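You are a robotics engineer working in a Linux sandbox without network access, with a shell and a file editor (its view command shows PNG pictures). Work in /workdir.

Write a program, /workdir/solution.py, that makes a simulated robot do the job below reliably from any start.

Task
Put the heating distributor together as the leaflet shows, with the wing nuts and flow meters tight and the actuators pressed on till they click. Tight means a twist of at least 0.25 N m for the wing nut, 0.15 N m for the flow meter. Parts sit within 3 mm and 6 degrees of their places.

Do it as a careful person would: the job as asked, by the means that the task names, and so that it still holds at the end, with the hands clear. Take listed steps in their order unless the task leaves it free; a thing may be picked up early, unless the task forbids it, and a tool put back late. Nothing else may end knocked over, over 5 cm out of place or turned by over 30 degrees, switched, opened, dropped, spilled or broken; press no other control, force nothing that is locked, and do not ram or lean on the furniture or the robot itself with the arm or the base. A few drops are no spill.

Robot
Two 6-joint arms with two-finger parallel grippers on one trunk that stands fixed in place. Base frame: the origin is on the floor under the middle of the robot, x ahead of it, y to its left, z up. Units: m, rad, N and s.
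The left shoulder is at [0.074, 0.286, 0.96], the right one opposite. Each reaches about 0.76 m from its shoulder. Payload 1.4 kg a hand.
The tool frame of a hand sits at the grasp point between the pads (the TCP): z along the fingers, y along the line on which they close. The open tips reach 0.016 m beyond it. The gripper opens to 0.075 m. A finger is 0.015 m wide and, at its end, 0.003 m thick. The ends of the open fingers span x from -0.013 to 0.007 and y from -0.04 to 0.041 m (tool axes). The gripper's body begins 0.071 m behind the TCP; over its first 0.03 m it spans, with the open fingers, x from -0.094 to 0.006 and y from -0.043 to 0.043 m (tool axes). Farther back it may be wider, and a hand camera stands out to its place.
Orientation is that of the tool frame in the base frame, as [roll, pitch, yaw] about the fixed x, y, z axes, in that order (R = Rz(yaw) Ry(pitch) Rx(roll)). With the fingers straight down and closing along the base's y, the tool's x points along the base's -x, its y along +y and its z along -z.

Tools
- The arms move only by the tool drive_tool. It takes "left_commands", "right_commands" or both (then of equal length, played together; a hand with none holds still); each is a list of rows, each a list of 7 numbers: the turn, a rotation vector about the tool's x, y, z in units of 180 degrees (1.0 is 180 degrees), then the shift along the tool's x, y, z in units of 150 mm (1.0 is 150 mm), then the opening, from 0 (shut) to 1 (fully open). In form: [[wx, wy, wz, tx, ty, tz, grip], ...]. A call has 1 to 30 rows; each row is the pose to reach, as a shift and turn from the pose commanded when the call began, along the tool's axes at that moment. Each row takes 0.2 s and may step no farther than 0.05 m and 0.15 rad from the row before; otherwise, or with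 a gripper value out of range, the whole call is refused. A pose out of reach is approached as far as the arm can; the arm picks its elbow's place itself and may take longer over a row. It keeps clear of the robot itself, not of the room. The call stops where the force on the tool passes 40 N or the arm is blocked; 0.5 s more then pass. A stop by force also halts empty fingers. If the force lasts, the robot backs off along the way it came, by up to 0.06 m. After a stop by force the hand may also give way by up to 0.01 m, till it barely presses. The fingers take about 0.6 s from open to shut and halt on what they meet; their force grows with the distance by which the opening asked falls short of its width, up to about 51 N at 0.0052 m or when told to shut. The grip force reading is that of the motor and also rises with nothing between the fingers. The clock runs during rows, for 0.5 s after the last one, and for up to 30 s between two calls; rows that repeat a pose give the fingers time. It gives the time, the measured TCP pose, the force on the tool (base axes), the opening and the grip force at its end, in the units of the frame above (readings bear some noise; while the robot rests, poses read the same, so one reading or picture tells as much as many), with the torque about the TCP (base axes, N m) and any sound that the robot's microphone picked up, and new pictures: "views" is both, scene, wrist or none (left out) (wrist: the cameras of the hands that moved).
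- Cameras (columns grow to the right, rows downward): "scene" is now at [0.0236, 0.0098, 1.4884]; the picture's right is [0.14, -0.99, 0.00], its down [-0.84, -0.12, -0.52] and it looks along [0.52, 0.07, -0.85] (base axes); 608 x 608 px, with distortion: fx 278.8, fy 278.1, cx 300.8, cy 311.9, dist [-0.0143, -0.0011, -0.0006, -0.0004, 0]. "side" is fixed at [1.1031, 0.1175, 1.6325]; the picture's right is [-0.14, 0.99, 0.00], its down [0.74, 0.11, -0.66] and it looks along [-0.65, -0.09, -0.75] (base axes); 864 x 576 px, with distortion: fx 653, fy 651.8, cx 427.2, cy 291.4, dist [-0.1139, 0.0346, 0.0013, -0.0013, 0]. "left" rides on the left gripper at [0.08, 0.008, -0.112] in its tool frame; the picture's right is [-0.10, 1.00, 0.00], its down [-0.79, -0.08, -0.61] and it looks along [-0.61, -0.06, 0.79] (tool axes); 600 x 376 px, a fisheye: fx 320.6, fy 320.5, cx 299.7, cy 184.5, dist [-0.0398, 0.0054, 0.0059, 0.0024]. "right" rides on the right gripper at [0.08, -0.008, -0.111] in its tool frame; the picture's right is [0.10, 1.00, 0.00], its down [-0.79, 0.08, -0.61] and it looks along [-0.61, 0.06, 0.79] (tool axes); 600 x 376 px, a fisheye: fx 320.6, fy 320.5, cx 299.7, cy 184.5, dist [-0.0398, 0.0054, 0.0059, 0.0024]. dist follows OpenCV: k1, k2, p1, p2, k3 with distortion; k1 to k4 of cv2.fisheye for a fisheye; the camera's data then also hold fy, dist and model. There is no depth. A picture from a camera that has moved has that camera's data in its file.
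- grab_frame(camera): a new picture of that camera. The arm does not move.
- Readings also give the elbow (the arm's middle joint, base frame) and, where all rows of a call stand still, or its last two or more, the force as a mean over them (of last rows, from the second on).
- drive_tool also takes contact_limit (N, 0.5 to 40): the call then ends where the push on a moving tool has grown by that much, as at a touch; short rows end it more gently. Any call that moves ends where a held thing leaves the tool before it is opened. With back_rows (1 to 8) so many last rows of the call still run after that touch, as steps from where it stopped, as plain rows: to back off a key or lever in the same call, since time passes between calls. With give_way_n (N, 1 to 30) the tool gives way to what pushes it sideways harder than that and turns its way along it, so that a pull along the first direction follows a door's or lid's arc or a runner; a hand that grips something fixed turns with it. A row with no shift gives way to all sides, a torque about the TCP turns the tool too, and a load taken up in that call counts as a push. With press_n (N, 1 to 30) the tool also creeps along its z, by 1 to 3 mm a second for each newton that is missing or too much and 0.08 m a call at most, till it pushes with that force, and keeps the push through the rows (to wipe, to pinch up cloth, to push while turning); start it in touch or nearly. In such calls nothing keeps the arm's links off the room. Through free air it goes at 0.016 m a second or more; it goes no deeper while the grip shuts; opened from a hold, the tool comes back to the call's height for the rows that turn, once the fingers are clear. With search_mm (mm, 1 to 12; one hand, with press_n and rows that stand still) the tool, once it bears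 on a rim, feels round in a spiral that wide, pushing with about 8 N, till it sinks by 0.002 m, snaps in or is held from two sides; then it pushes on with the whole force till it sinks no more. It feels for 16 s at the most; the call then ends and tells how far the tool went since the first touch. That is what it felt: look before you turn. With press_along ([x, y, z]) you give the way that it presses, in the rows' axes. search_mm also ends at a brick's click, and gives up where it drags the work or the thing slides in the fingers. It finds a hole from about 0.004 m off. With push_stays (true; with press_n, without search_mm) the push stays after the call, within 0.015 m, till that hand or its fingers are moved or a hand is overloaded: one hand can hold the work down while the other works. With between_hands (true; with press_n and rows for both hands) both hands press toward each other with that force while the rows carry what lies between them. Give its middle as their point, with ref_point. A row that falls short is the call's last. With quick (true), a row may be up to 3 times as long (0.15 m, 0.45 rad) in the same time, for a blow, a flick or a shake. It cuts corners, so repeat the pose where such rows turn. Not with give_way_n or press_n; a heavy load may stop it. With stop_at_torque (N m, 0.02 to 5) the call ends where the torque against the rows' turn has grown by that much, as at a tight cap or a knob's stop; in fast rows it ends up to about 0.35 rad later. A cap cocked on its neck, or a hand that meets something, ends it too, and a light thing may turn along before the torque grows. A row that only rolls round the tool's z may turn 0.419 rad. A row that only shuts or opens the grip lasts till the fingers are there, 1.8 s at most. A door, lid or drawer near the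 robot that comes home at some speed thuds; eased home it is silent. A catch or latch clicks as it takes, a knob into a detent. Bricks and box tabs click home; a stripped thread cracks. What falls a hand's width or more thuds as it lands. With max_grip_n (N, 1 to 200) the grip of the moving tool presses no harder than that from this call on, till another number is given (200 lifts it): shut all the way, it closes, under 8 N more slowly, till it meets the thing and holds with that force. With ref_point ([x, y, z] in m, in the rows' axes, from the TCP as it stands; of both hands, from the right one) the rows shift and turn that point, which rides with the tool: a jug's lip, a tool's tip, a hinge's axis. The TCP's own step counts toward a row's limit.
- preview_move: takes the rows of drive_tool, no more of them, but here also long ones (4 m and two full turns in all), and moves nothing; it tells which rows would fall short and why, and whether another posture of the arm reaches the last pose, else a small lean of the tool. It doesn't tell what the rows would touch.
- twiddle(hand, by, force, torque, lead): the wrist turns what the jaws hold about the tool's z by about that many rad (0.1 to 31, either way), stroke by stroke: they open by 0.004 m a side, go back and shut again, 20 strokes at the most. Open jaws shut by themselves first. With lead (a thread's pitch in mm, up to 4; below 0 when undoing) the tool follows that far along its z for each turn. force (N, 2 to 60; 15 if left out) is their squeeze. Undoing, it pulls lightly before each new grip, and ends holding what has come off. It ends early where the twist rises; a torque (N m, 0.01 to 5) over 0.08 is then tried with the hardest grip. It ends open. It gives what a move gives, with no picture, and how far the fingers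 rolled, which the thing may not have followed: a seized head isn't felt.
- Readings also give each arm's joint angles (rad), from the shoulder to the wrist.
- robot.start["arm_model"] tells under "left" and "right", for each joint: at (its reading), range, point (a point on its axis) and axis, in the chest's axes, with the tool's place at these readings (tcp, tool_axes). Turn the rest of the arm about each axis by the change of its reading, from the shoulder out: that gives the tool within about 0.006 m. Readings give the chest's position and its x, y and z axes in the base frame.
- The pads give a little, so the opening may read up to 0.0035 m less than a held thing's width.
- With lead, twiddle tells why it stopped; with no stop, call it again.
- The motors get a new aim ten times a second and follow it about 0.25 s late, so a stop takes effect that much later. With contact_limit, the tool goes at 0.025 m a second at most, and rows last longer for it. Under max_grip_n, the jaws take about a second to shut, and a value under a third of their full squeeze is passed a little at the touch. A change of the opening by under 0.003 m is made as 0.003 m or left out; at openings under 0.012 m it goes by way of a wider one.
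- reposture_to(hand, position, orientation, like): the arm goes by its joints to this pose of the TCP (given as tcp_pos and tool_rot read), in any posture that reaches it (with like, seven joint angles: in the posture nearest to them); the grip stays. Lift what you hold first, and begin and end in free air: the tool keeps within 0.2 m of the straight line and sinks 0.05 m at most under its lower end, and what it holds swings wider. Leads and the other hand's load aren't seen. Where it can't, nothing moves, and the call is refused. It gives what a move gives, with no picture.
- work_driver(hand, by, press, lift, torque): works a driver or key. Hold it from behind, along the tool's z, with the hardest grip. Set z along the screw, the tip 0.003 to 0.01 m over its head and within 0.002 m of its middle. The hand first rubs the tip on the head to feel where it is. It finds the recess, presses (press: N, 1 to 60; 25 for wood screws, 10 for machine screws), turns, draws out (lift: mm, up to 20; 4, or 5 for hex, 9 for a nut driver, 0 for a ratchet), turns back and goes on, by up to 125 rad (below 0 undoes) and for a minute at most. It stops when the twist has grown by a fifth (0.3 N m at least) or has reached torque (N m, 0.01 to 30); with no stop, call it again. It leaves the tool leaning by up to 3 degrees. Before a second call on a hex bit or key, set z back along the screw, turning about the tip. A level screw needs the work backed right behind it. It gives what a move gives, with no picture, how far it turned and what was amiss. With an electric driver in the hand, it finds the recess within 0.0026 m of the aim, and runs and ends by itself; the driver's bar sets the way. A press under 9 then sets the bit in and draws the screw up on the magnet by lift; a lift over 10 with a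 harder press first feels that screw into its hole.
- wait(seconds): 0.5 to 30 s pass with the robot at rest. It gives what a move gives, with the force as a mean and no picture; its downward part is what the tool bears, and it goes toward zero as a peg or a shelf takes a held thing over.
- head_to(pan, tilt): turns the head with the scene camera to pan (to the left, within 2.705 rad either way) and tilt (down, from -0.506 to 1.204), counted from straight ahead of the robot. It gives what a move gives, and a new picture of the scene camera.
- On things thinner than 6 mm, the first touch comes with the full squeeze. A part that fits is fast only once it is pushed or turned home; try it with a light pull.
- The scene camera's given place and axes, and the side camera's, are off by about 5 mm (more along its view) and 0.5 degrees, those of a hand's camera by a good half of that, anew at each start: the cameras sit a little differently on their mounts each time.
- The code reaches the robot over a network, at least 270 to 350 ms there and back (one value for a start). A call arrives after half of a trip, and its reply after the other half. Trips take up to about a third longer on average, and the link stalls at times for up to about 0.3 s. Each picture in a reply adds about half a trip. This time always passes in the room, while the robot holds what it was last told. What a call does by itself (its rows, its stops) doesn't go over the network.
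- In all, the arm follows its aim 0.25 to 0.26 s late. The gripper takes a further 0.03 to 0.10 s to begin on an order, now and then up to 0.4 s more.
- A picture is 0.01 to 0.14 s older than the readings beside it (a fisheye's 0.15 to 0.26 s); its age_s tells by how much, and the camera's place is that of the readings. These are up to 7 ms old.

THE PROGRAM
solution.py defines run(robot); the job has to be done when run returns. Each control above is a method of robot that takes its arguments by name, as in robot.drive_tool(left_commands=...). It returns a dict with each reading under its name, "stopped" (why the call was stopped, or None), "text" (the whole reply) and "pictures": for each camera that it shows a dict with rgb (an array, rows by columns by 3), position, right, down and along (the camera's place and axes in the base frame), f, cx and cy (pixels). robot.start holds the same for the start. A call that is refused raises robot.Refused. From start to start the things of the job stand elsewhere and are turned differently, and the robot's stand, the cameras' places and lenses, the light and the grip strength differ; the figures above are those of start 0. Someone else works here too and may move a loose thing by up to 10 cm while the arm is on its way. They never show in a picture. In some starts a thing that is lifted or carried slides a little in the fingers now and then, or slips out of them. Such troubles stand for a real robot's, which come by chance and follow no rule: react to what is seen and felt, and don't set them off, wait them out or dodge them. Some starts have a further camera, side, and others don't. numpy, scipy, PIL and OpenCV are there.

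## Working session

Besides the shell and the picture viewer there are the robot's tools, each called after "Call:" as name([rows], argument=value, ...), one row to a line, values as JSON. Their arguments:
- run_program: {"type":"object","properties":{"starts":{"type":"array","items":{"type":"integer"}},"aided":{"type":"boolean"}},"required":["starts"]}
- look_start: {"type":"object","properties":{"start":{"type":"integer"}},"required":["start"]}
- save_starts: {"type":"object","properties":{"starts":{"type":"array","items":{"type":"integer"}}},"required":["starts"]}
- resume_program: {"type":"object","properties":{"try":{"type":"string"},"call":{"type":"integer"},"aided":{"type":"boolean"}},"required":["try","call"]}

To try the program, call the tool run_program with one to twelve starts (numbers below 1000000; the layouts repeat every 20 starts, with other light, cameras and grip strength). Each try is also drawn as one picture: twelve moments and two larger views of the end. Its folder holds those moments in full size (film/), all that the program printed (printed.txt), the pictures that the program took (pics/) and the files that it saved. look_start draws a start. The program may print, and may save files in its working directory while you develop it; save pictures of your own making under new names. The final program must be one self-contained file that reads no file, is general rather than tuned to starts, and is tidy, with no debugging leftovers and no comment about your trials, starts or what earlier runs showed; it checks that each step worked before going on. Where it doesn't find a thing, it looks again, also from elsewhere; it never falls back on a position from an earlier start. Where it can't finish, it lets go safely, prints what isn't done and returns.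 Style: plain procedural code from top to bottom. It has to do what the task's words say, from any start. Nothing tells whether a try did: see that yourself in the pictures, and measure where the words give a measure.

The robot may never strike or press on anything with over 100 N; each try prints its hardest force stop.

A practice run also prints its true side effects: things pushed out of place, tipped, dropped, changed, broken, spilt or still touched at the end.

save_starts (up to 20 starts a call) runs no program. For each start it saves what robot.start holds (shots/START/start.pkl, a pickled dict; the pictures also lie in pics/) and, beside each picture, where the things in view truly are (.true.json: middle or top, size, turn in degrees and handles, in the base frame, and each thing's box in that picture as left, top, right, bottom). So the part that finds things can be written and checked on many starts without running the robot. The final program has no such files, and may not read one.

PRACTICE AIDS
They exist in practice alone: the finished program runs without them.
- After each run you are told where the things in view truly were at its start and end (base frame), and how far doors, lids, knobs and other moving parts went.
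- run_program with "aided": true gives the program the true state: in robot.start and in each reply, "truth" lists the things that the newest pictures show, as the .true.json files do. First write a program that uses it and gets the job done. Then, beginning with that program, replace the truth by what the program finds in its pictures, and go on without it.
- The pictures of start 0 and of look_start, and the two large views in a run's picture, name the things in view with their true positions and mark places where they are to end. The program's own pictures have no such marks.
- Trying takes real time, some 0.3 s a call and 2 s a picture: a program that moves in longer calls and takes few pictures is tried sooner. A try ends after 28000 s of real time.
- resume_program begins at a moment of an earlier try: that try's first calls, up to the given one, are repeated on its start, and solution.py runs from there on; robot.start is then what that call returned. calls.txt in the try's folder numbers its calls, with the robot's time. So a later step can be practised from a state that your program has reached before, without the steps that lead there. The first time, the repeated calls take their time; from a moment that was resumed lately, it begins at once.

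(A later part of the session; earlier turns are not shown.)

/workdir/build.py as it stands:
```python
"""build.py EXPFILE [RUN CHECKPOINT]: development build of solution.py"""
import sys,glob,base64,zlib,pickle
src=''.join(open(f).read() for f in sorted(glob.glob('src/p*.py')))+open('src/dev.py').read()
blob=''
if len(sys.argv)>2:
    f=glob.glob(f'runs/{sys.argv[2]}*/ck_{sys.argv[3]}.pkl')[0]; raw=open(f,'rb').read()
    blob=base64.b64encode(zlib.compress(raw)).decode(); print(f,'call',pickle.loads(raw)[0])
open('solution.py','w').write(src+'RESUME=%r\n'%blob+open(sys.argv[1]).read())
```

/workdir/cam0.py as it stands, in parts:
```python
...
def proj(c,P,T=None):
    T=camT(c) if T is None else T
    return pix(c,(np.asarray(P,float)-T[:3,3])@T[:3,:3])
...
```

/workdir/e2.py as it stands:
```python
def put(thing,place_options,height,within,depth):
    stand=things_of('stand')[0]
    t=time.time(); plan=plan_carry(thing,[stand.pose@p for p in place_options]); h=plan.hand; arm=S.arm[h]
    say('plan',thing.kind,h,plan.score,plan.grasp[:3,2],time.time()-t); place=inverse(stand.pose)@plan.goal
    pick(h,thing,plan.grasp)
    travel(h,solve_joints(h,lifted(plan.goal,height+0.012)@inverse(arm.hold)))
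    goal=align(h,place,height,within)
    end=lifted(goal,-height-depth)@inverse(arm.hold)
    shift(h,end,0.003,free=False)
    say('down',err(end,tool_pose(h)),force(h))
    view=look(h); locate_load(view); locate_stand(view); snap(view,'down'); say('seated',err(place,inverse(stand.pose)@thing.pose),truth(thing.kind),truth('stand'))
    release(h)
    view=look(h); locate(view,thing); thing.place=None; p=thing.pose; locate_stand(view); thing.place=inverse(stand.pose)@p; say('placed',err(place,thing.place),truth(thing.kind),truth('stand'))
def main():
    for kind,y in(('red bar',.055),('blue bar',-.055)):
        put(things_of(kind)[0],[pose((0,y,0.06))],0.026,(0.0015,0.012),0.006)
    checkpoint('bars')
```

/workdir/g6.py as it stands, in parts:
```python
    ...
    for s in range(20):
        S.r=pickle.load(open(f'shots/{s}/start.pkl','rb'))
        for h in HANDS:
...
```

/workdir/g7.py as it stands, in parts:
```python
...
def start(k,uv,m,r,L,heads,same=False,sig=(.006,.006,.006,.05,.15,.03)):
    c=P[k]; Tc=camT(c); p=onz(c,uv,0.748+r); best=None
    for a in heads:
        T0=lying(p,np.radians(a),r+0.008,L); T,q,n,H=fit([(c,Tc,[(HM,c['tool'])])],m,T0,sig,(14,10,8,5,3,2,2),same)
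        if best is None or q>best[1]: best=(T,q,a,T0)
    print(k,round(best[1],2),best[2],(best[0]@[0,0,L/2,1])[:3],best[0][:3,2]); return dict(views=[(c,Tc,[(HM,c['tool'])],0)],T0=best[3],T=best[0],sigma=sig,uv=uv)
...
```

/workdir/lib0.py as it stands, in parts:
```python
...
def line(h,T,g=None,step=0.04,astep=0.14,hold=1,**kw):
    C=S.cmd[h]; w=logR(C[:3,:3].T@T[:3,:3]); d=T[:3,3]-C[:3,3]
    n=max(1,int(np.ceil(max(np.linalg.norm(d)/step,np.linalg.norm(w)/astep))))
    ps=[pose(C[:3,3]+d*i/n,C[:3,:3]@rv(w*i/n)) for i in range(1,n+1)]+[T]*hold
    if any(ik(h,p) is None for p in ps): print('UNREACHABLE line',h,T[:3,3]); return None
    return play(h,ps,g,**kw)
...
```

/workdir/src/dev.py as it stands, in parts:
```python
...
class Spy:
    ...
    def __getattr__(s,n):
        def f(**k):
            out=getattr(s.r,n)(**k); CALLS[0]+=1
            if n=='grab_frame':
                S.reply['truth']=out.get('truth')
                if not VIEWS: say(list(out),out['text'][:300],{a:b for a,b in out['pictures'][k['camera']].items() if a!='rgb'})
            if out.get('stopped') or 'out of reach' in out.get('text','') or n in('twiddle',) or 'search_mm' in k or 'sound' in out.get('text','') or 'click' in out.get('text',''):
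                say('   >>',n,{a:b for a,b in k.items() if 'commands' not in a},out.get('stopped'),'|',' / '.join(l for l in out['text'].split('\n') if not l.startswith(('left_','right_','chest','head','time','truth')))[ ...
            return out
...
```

```bash
cd /workdir
cat pan.py; python3 - <<'E'
from pan import *
import pickle
ims=[]
for s in range(20):
    d=pickle.load(open(f'shots/{s}/start.pkl','rb')); c=d['pictures'].get('side',d['pictures']['scene'])
    xs=np.arange(0.9,0.1,-0.0031); ys=np.arange(0.95,-0.6,-0.0031); Y,X=np.meshgrid(ys,xs)
    uv=proj(c,np.stack([X,Y,X*0+.74],-1)).astype(np.float32); im=cv2.remap(c['rgb'][:,:,::-1].copy(),uv[...,0],uv[...,1],1)
    for b in(.3,-.3):
        for r in(.46,): cv2.circle(im,(int((.95-b)/.0031),int((.9-.06)/.0031)),int(r/.0031),(0,255,0),1)
    for x in(.2,.3,.4): cv2.line(im,(0,int((.9-x)/.0031)),(25,int((.9-x)/.0031)),(0,255,255)); cv2.line(im,(475,int((.9-x)/.0031)),(500,int((.9-x)/.0031)),(0,255,255))
    ims.append(cv2.putText(im,str(s),(3,14),0,.5,(0,255,255)))
cv2.imwrite('v/a.png',np.vstack([np.hstack(ims[i:i+4]) for i in range(0,20,4)]))
E
```

```text
from cam0 import *
from lib0 import pose,Rz,inv
import glob
def truth(s):
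    th={}
    for f in sorted(glob.glob(f'shots/{s}/pics/*.true.json')):
        for t in json.load(open(f))['things']: th[(t['name'],tuple(t['centre']))]=t
    return list(th.values())
def ortho(c,T,ext,res,Tc=None):
    xs=np.arange(ext[0],ext[1],res); ys=np.arange(ext[3],ext[2],-res)
    X,Y=np.meshgrid(xs,ys); P=np.stack([X,Y,0*X],-1)@T[:3,:3].T+T[:3,3]
    uv=proj(c,P,Tc).astype(np.float32)
    return cv2.remap(c['rgb'],uv[...,0],uv[...,1],cv2.INTER_CUBIC)
if __name__=='__main__':
  for z in (0.752,):
    out=[]
    for s in range(20):
        t=[t for t in truth(s) if 'stand' in t['name']][0]
        T=pose([t['centre'][0],t['centre'][1],z],Rz(np.radians(t['yaw'])))
        c=loadpic(f'shots/{s}/pics/000_side.png')
        o=ortho(c,T,(-.16,.16,-.13,.13),0.0005).astype(float)+1
        red=(o[...,0]-o[...,1])/(o[...,0]+o[...,1])>0.4; blue=(o[...,2]-o[...,0])/(o[...,2]+o[...,0])>0.2
        row=[]
        for m in (red,blue):
            n,l,st,_=cv2.connectedComponentsWithStats(m.astype(np.uint8)); k=1+np.argmax(st[1:,4]); m=l==k
            ys,xs=np.nonzero(m)
            x0=np.median([xs[ys==y].min() for y in np.unique(ys)]); x1=np.median([xs[ys==y].max() for y in np.unique(ys)])
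            y0=np.median([ys[xs==x].min() for x in np.unique(xs)]); y1=np.median([ys[xs==x].max() for x in np.unique(xs)])
            row+=[-160+x0*.5-.25,-160+x1*.5+.25,130-y1*.5-.25,130-y0*.5+.25]
        r=np.array(row); print(s,r.round(1),'len',r[1]-r[0],r[5]-r[4],'wid',r[3]-r[2],r[7]-r[6],'gap',r[2]-r[7]); out.append(r)
    print(np.median(out,0))
```

View /workdir/v/a.png

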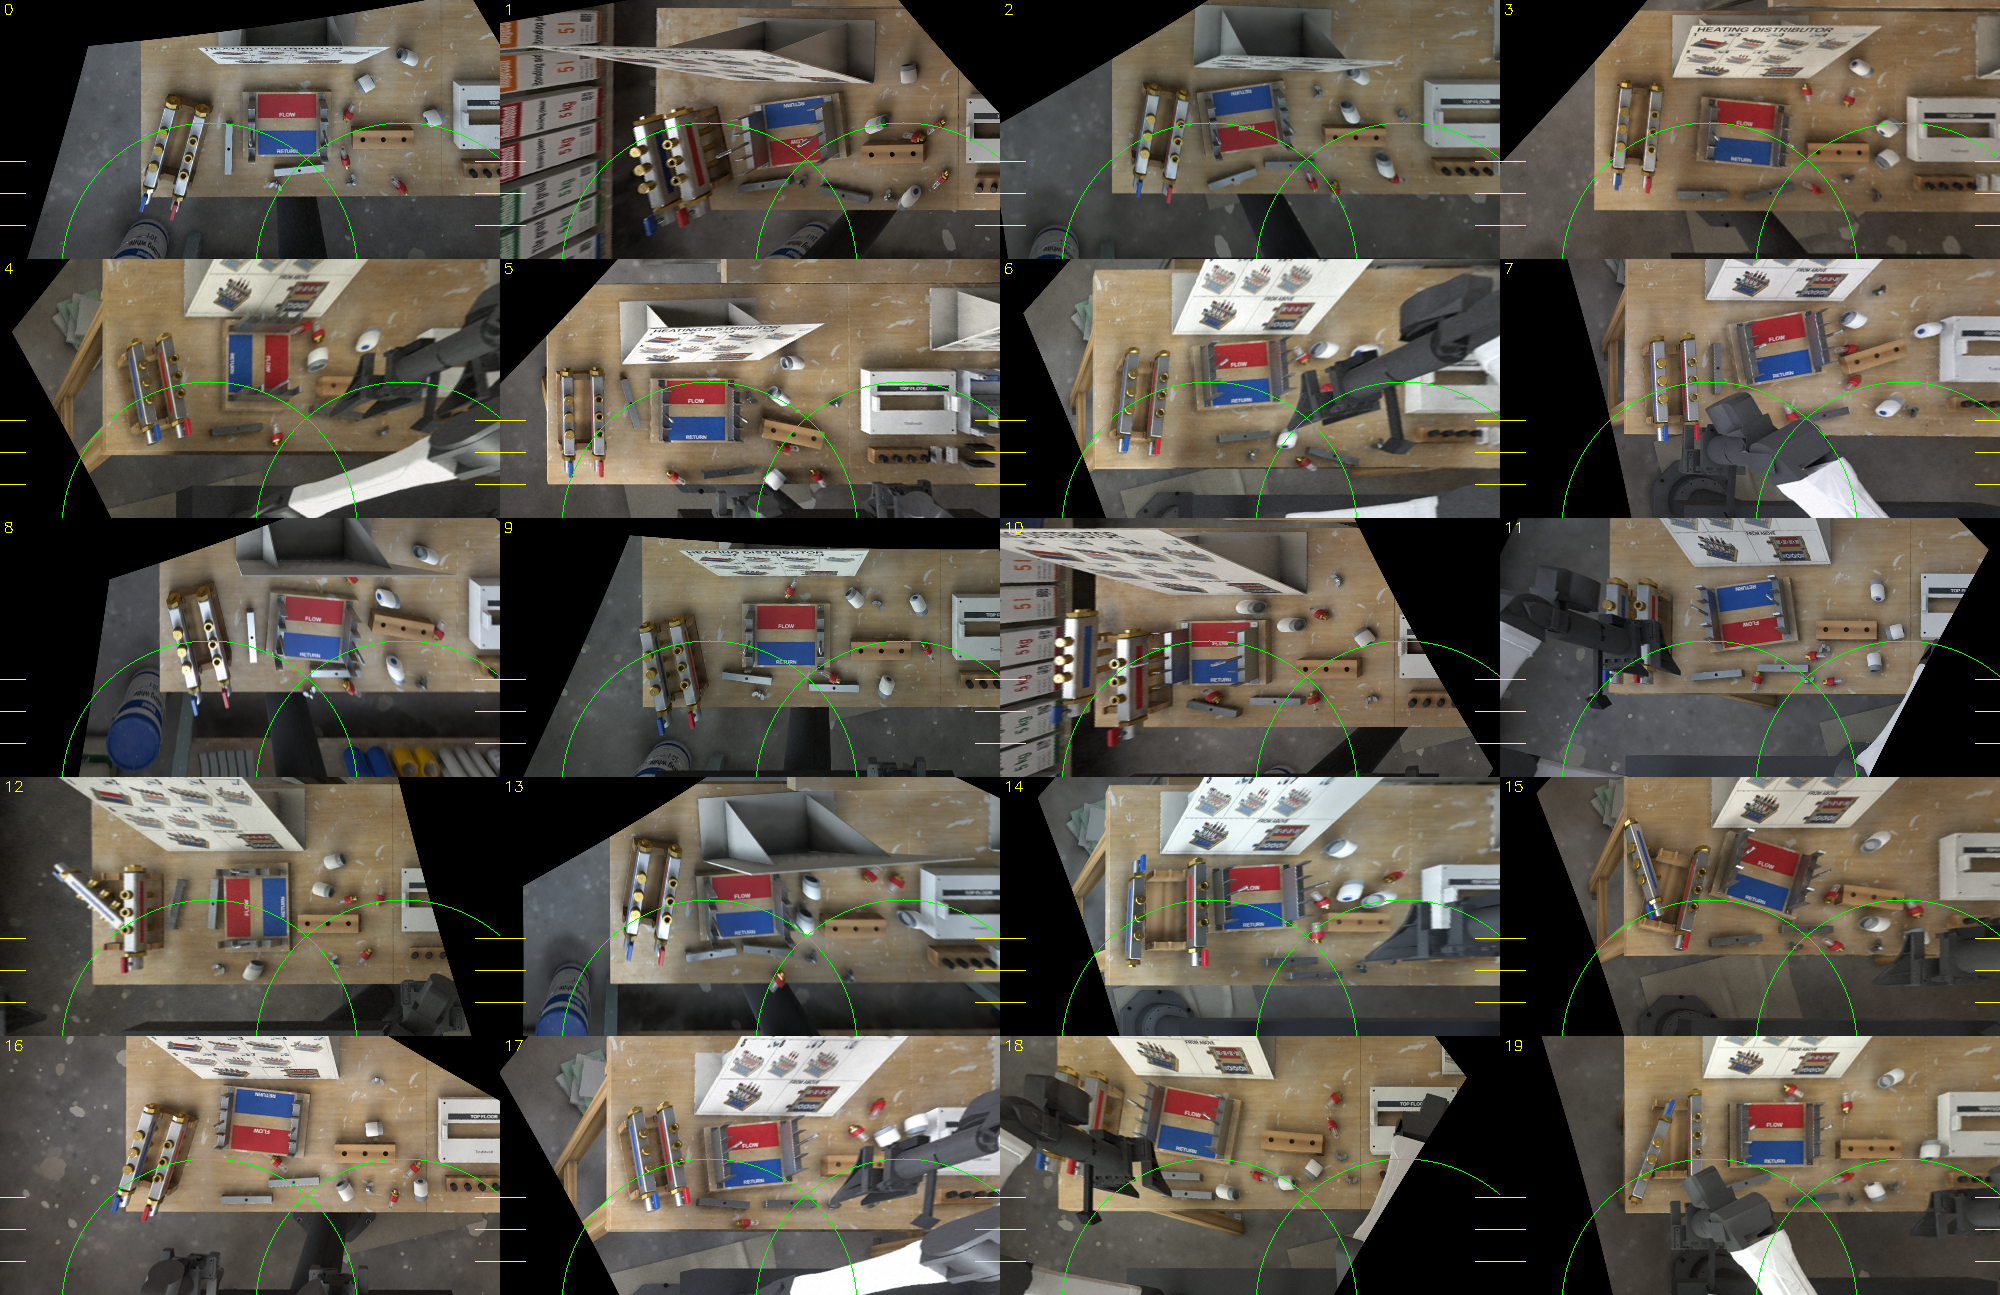

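```bash
cd /workdir; ls; wc -l src/*.py e1.py e2.py build.py off.py
```

```text
build.py
c1.py
c2.py
c3.py
c4.py
cal.pkl
cam0.py
dump.py
e1.py
e2.py
exp.py
g1.py
g2.py
g3.py
g4.py
g5.py
g6.py
g7.py
g8.py
g9.py
k.py
lib0.py
off.py
pan.py
pics
runs
sheet.py
shots
solution.py
src
start0
t.py
t1.py
v
vis0.py
   61 src/dev.py
  264 src/p1_base.py
  143 src/p2_shapes.py
  176 src/p3_vision.py
  109 src/p4_plan.py
   73 src/p5_calib.py
  165 src/p6_skills.py
   21 e1.py
   17 e2.py
    8 build.py
   20 off.py
 1057 total
```

```bash
cd /workdir; cat src/p1_base.py src/p2_shapes.py
```

```text
"""Assemble the heating distributor: bars, straps, wing nuts, flow meters, actuators.

Lengths are in metres unless a name or docstring says mm. A pose is a 4x4 matrix in the base frame.
"""
import functools
import itertools
from types import SimpleNamespace

import cv2
import numpy as np
from scipy.optimize import least_squares
from scipy.spatial import ConvexHull
from scipy.spatial.transform import Rotation

TABLE = 0.74
HANDS = ('left', 'right')
X, Y, Z = np.eye(3)
S = SimpleNamespace()


class Setback(Exception):
    """A step did not work out; the caller looks again and retries."""


# ---------------------------------------------------------------- geometry

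def unit(v):
    return v / (np.linalg.norm(v, axis=-1, keepdims=True) + 1e-12)


def spin(axis, angle):
    """Rotation matrix about the x (0), y (1) or z (2) axis."""
    i, j = (axis + 1) % 3, (axis + 2) % 3
    matrix = np.eye(3)
    matrix[i, i] = matrix[j, j] = np.cos(angle)
    matrix[j, i] = np.sin(angle)
    matrix[i, j] = -matrix[j, i]
    return matrix


def pose(position=(0, 0, 0), rotation=np.eye(3)):
    matrix = np.eye(4)
    matrix[:3, :3], matrix[:3, 3] = rotation, position
    return matrix


def inverse(a):
    return pose(-a[:3, :3].T @ a[:3, 3], a[:3, :3].T)


def apply(a, points):
    return np.asarray(points, float) @ a[:3, :3].T + a[:3, 3]


def to_vector(a):
    return np.r_[a[:3, 3], Rotation.from_matrix(a[:3, :3]).as_rotvec()]


def from_vector(v):
    return pose(v[:3], Rotation.from_rotvec(np.array(v[3:], float)).as_matrix())


def lifted(a, height):
    return pose(Z * height) @ a


def backed(a, distance):
    return a @ pose(-Z * distance)


def apart(a, b):
    """Distance and angle between two poses."""
    step = to_vector(inverse(a) @ b)
    return np.linalg.norm(step[:3]), np.linalg.norm(step[3:])


def heading(v):
    return np.arctan2(v[1], v[0])


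# ---------------------------------------------------------------- arm kinematics
# Joints: base yaw, shoulder, elbow, wrist pitch, wrist yaw, roll.

BASE = {'left': np.array([0.06, 0.3, 0.96]), 'right': np.array([0.06, -0.3, 0.96])}
SIGN = {'left': np.array([-1, 1, 1, 1, -1, -1]), 'right': np.ones(6)}
LOW = np.array([-2.5, -1.535, 0.26, -1.535, -1.535, -2.059])
HIGH = np.array([2.5, 2.059, 3.054, 1.535, 1.535, 2.059])
AXES = (2, 1, 1, 1, 0, 2)
LINKS = np.array([[0.02, 0, 0], [0, 0, 0.264], [-0.06, 0, 0.245], [0, 0, 0.074], [0, 0, 0], [0.044, 0, 0.1663]])
FRICTION = np.array([0.005, 0.022, 0.021, 0.014, 0.014, 0.012])
BACKLASH = np.array([0.004, 0.0015, 0.0004, 0.0017, 0.0037, 0.0055])


def chain(hand, q):
    """The tool pose, and a point on and the direction of each joint axis."""
    rotation, point, points, axes = np.eye(3), BASE[hand], [], []
    for axis, angle, link in zip(AXES, q, LINKS):
        points.append(point)
        axes.append(rotation[:, axis])
        rotation = rotation @ spin(axis, angle)
        point = point + rotation @ link
    return pose(point, rotation), np.array(points), np.array(axes)


def forward(hand, q):
    return chain(hand, q)[0]


def solve_joints(hand, tool, margin=0.0):
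    """Joint angles that reach a tool pose and stay `margin` inside their limits, or None."""
    wrist = tool[:3, 3] - tool[:3, :3] @ LINKS[5] - BASE[hand]
    yaw = heading(wrist)
    turned = spin(2, -yaw) @ tool[:3, :3]
    pitch = np.arctan2(turned[0, 2], turned[2, 2]) % (2 * np.pi)
    out = np.hypot(wrist[0], wrist[1]) - LINKS[0, 0] - LINKS[3, 2] * np.sin(pitch)
    up = wrist[2] - LINKS[3, 2] * np.cos(pitch)
    upper, fore = LINKS[1, 2], np.hypot(LINKS[2, 0], LINKS[2, 2])
    cosine = (out ** 2 + up ** 2 - upper ** 2 - fore ** 2) / (2 * upper * fore)
    if abs(cosine) > 1:
        return None
    bend = np.arccos(cosine)
    shoulder = np.arctan2(out, up) - np.arctan2(fore * np.sin(bend), upper + fore * cosine)
    elbow = bend + np.arctan2(-LINKS[2, 0], LINKS[2, 2])
    q = np.array([yaw, shoulder, elbow, pitch - shoulder - elbow, -np.arcsin(np.clip(turned[1, 2], -1, 1)),
                  np.arctan2(turned[1, 0], turned[1, 1])])
    return q if slack(hand, q) >= margin else None


def slack(hand, q):
    """How far the joints are from their limits, as the motors read them."""
    read = q - S.arm[hand].offset
    return min((read - LOW).min(), (HIGH - read).min())


def pointing(azimuth, tilt=0.0, roll=0.0):
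    """Tool rotation with the fingers down, tipped towards an azimuth; at no roll the camera trails."""
    return spin(2, azimuth) @ spin(1, -tilt) @ spin(2, roll) @ np.diag([-1.0, 1, -1])


def bearing(hand, point):
    return heading(point - BASE[hand])


def radius(hand, point):
    return np.linalg.norm((point - BASE[hand])[:2])


# ---------------------------------------------------------------- moving the arms
# A joint stops short of its aim by its friction. `lead` (-1 to 1) is the side on which the aim lies.

def begin(robot):
    S.robot, S.reply, S.things, S.arm = robot, robot.start, [], {}
    S.random = np.random.default_rng(0)
    for hand in HANDS:
        S.arm[hand] = SimpleNamespace(offset=np.zeros(6), mount=np.eye(4), lead=np.zeros(6), aim=readings(hand),
                                      width=0.075, load=None, hold=None)


def readings(hand):
    read = np.array(S.reply[hand + '_joint angles'])[[0, 1, 3, 4, 5, 6]]
    return SIGN[hand] * (read - [0, 0, 0, 0, np.pi / 2, 0])


def joints(hand):
    return readings(hand) + S.arm[hand].offset - BACKLASH * S.arm[hand].lead


def tool_pose(hand):
    return forward(hand, joints(hand))


def opening(hand):
    return S.reply[hand + '_opening']


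def anchor(hand):
    """Take the aim to lie within the friction of where the arm has come to rest."""
    S.arm[hand].aim = readings(hand) + FRICTION * S.arm[hand].lead


def drive(hand, aims, width=None, **options):
    """Send motor aims as rows. Returns whether all of them were played."""
    arm = S.arm[hand]
    arm.width = arm.width if width is None else float(np.clip(width, 0, 0.075))
    steps = []
    for before, after in zip([arm.aim] + list(aims), aims):
        distance, angle = apart(forward(hand, before), forward(hand, after))
        count = int(max(distance / 0.04, angle / 0.125, np.abs(after - before).max() / 0.2)) + 1
        steps += list(np.linspace(before, after, count + 1)[1:])
    for first in range(0, len(steps), 30):
        part, start = steps[first:first + 30], inverse(forward(hand, arm.aim))
        rows = [np.r_[to_vector(start @ forward(hand, q))[[3, 4, 5, 0, 1, 2]], arm.width] for q in part]
        rows = np.array(rows) / [np.pi, np.pi, np.pi, 0.15, 0.15, 0.15, 0.075]
        S.reply = S.robot.drive_tool(**{hand + '_commands': rows.tolist()}, **options)
        arm.aim = part[-1]
        if S.reply['stopped'] or 'out of reach' in S.reply['text']:
            anchor(hand)
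            return False
    return True


def follow(hand, path, width=None, free=True, **options):
    """Move through joint positions, one row each, aiming ahead by the friction."""
    arm = S.arm[hand]
    start = last = joints(hand)
    lead, aims = arm.lead, []
    for q in path:
        lead = np.clip(lead + (q - last) / 0.001, -1, 1)
        if not aims:
            aims.append(start - arm.offset + (FRICTION + BACKLASH) * (0.8 * lead + 0.2 * arm.lead))
        aims.append(np.clip(q - arm.offset + (FRICTION + BACKLASH) * lead, LOW + 0.01, HIGH - 0.01))
        last = q
    done = drive(hand, aims + aims[-1:], width, **options)
    moved = np.abs(np.array(path) - start).max(0) > 0.02
    arm.lead = np.where(moved | (not done), lead, np.clip((arm.aim - readings(hand)) / FRICTION, -1, 1))
    if free or not done:
        anchor(hand)
    return done


def straight(hand, start, goal, stride=0.01):
    """Joint positions along a straight line of the tool, or None."""
    distance, angle = apart(start, goal)
    count = int(max(distance / stride, angle / (6 * stride))) + 1
    step = to_vector(inverse(start) @ goal)
    path = [solve_joints(hand, start @ from_vector(step * k / count)) for k in range(1, count + 1)]
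    return None if any(q is None for q in path) else path


def shift(hand, goal, stride=0.01, **options):
    path = straight(hand, tool_pose(hand), goal, stride)
    if path is None:
        raise Setback('the %s arm cannot go straight to its goal' % hand)
    return follow(hand, path, **options)


def settle(hand, goal, within=0.002, tries=3, **options):
    """Correct what is left of a move."""
    for _ in range(tries):
        distance, angle = apart(tool_pose(hand), goal)
        if distance < within and angle < 0.025:
            break
        shift(hand, goal, **options)


def nudge(hand, point, offset):
    """Move a point that rides with the tool a little sideways, by the wrist alone, which sticks least."""
    q = joints(hand)
    _, points, axes = chain(hand, q)
    effect = np.cross(axes[3:5], point - points[3:5])[:, :2].T
    q[3:5] += np.linalg.solve(effect.T @ effect + 1e-4 * np.eye(2), effect.T @ offset[:2])
    arm = S.arm[hand]
    lead = arm.lead * [0.3, 0.3, 0.3, 1, 1, 0.3]
    lead[3:5] = np.clip(lead[3:5] + (q - joints(hand))[3:5] / 0.001, -1, 1)
    aim = q - arm.offset + FRICTION * lead + BACKLASH * np.r_[arm.lead[:3], lead[3:5], arm.lead[5]]
    drive(hand, [(arm.aim + aim) / 2, aim, aim])
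    arm.lead = lead
    anchor(hand)


def set_jaws(hand, width, force=200):
    drive(hand, [S.arm[hand].aim] * 2, width, max_grip_n=force)


# ---------------------------------------------------------------- shapes, as sets of convex solids (given in mm)

WOOD, STEEL, BRASS, RED, BLUE, WHITE, GREY, HOLE, GLASS, HAND = range(10)
ALONG_X = spin(1, np.pi / 2)


def solid(corners, stuff, pitch=3.0):
    """A convex solid, with samples (point, direction, both face normals) every `pitch` mm of its edges."""
    corners = np.array(corners, float) / 1000
    hull, samples = ConvexHull(corners), []
    for i, (triangle, neighbours) in enumerate(zip(hull.simplices, hull.neighbors)):
        for k, j in enumerate(neighbours):
            a, b = corners[np.delete(triangle, k)]
            normals, length = hull.equations[[i, j], :3], np.linalg.norm(b - a)
            if pitch and j > i and normals[0] @ normals[1] < 0.99999 and length > 0.0008:
                count = max(1, round(1000 * length / pitch))
                samples += [np.r_[a + (b - a) * (n + 0.5) / count, (b - a) / length, normals.ravel()]
                            for n in range(count)]
    distinct = np.unique(hull.equations.round(5) + 0.0, axis=0, return_index=True)[1]
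    return SimpleNamespace(planes=hull.equations[distinct], edges=np.reshape(samples, (-1, 12)),
                           triangles=corners[hull.simplices], stuff=stuff)


def box(xs, ys, zs, stuff, pitch=3.0):
    return solid(list(itertools.product(xs, ys, zs)), stuff, pitch)


def rod(rings, stuff, at=(0, 0, 0), turn=np.eye(3), sides=20, pitch=2.0):
    """A body of revolution through rings of (radius, height)."""
    grow = 1 if sides < 10 else 2 / (1 + np.cos(np.pi / sides))
    corners = [spin(2, 2 * np.pi * k / sides) @ (grow * r, 0, z) for r, z in rings for k in range(sides)]
    return solid(apply(pose(at, turn), corners), stuff, pitch)


def shape(solids):
    triangles = np.vstack([s.triangles for s in solids])
    return SimpleNamespace(planes=np.vstack([s.planes for s in solids]), triangles=triangles,
                           first=np.cumsum([0] + [len(s.planes) for s in solids[:-1]]),
                           stuff=np.array([s.stuff for s in solids]), edges=np.vstack([s.edges for s in solids]),
                           edge_stuff=np.repeat([s.stuff for s in solids], [len(s.edges) for s in solids]),
                           low=triangles.min((0, 1)), high=triangles.max((0, 1)))


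def skin(form, pitch):
    """Points about `pitch` apart all over a shape."""
    points = [form.triangles.reshape(-1, 3)]
    for corners in form.triangles:
        n = int(np.linalg.norm(corners - corners[[1, 2, 0]], axis=1).max() / pitch) + 1
        points.append(np.array([(i, j, n - i - j) for i in range(n + 1) for j in range(n + 1 - i)]) / n @ corners)
    points = np.vstack(points)
    return points[np.unique((points / pitch).round(), axis=0, return_index=True)[1]]


def stand_shape():
    """Origin on the table under the middle; FLOW lies at +y and the valve ends go to -x."""
    solids = [box((-135, 135), (-98, 98), (0, 12), WOOD),
              box((-88, 88), (19, 91), (12, 12.4), RED), box((-88, 88), (-91, -19), (12, 12.4), BLUE)]
    for side in (-1, 1):
        across = (side * 95, side * 116)
        solids += [box(across, (-77, 77), (12, 44), STEEL, 0), box(across, (-94, 94), (12, 15), STEEL, 0),
                   rod([(4, 44), (4, 105), (3, 106)], STEEL, (side * 105.5, 0, 0), sides=12)]
        solids += [box(across, (y - 2, y + 2), (44, 64), STEEL, 0) for y in (-75, -35, 35, 75)]
    return shape(solids)


def bar_shape(colour):
    """Origin in the middle of the tube, bosses up, valve end at -x."""
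    solids = [box((-120, 120), (-16, 16), (-16, 16), STEEL, 6),
              rod([(20.5, 120), (20.5, 131)], BRASS, turn=ALONG_X, sides=6),
              rod([(20.5, -131), (20.5, -120)], BRASS, turn=ALONG_X, sides=6),
              rod([(13.3, -168), (13.3, -131)], STEEL, turn=ALONG_X, sides=14, pitch=4),
              box((-171.4, -127), (-5.3, 5.3), (23.7, 33.5), colour),
              box((-90, 90), (-16.3, 16.3), (-7.7, 2.6), colour, 5)]
    for x in (-50, 0, 50):
        solids.append(rod([(9, -42), (9, -16)], BRASS, (x, 0, 0), sides=10, pitch=0))
        if colour == RED:
            solids += [rod([(12.7, 16), (12.7, 27.7)], BRASS, (x, 0, 0)),
                       rod([(6.7, 27.5), (6.7, 27.8)], HOLE, (x, 0, 0), sides=14)]
        else:
            solids.append(rod([(14, 16), (14, 26.5)], BRASS, (x, 0, 0)))
    return shape(solids)


def strap_shape():
    """Origin on the table under the hole, length along y."""
    return shape([box((-11, 11), (-77, 77), (0, 15), STEEL), rod([(4.7, 14.9), (4.7, 15.1)], HOLE, sides=14)])


def nut_shape():
    """Like the other small parts: origin in the middle of the underside, axis along z. Wings along x."""
    outline = [(7, 1.5), (16.4, 6.9), (20.9, 17), (17.4, 22), (11.7, 20.9), (7, 11.7)]
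    wings = [solid([(side * x, y, z) for x, z in outline for y in (-1.4, 1.4)], STEEL, 1.2) for side in (-1, 1)]
    return shape([rod([(8, 0), (8, 10)], STEEL)] + wings)


def meter_shape():
    return shape([rod([(5.9, 0), (6.8, 1), (6.8, 11)], BRASS, sides=14), rod([(11.6, 11), (11.6, 16)], BRASS, sides=12),
                  rod([(11.5, 16), (13, 17.5), (13, 32.5), (11.5, 34)], RED),
                  rod([(7.2, 34), (7.2, 62), (5.2, 64)], GLASS, sides=14)])


def actuator_shape():
    return shape([rod([(18, 0), (18, 14.7)], GREY, sides=24), rod([(14.8, -0.2), (14.8, 0.2)], HOLE, sides=24),
                  rod([(18, 14.7), (20, 17.2), (20, 45.6), (16.4, 50)], WHITE, sides=24),
                  rod([(7.4, 50), (7.4, 52.5)], BLUE, sides=14)])


@functools.lru_cache(None)
def finger_shape(width):
    """Both fingers in the tool frame at an opening in mm."""
    tip = [(5.9, 0, 16), (5.9, 3, 16), (-7.5, 0, 14.5), (-7.5, 2, 14.5)]
    knee = [(7, 0, -11), (-25.9, 0, -11), (6.1, 7.6, -11), (-25.9, 4, -11)]
    root = [(7, 4, -50), (7.1, 22.5, -50), (-54, 0, -50), (-54, 20, -50)]
    return shape([solid([(x, side * (width / 2 + y), z) for x, y, z in corners], HAND, pitch)
                  for side in (-1, 1) for corners, pitch in ((tip + knee, 1.5), (knee + root, 3))])


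@functools.lru_cache(None)
def palm_shape(width):
    """Finger carriers, body and camera in the tool frame."""
    reach = max(43, width / 2 + 30)
    return shape([box((-95, 8), (-reach, reach), (-71, -52), HAND, 0), box((-94, 8), (-44, 44), (-101, -71), HAND, 0)])


CAMERA = shape([box((72, 110), (-23, 23), (-144, -103), HAND, 0), box((-15, 72), (-15, 15), (-134, -112), HAND, 0)])
SHAPES = {'stand': stand_shape(), 'red bar': bar_shape(RED), 'blue bar': bar_shape(BLUE), 'strap': strap_shape(),
          'nut': nut_shape(), 'meter': meter_shape(), 'actuator': actuator_shape(),
          'holder': shape([box((-92, 92), (-28, 28), (0, 22), WOOD)]),
          'rest': shape([box((-115, 115), (-78, 78), (0, 12), WOOD)]
                        + [box((side * 92, side * 115), (-78, 78), (0, 48), WOOD) for side in (-1, 1)])}
TRUNK = shape([box((-80, 145), (-445, 445), (815, 875), HAND, 0), box((-70, 70), (-70, 70), (0, 1500), HAND, 0)])


def add_thing(kind, where, form=None):
    thing = SimpleNamespace(kind=kind, pose=where, shape=form or SHAPES[kind], place=None)
    S.things.append(thing)
    return thing


def things_of(*kinds):
    return [thing for thing in S.things if thing.kind in kinds]
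```

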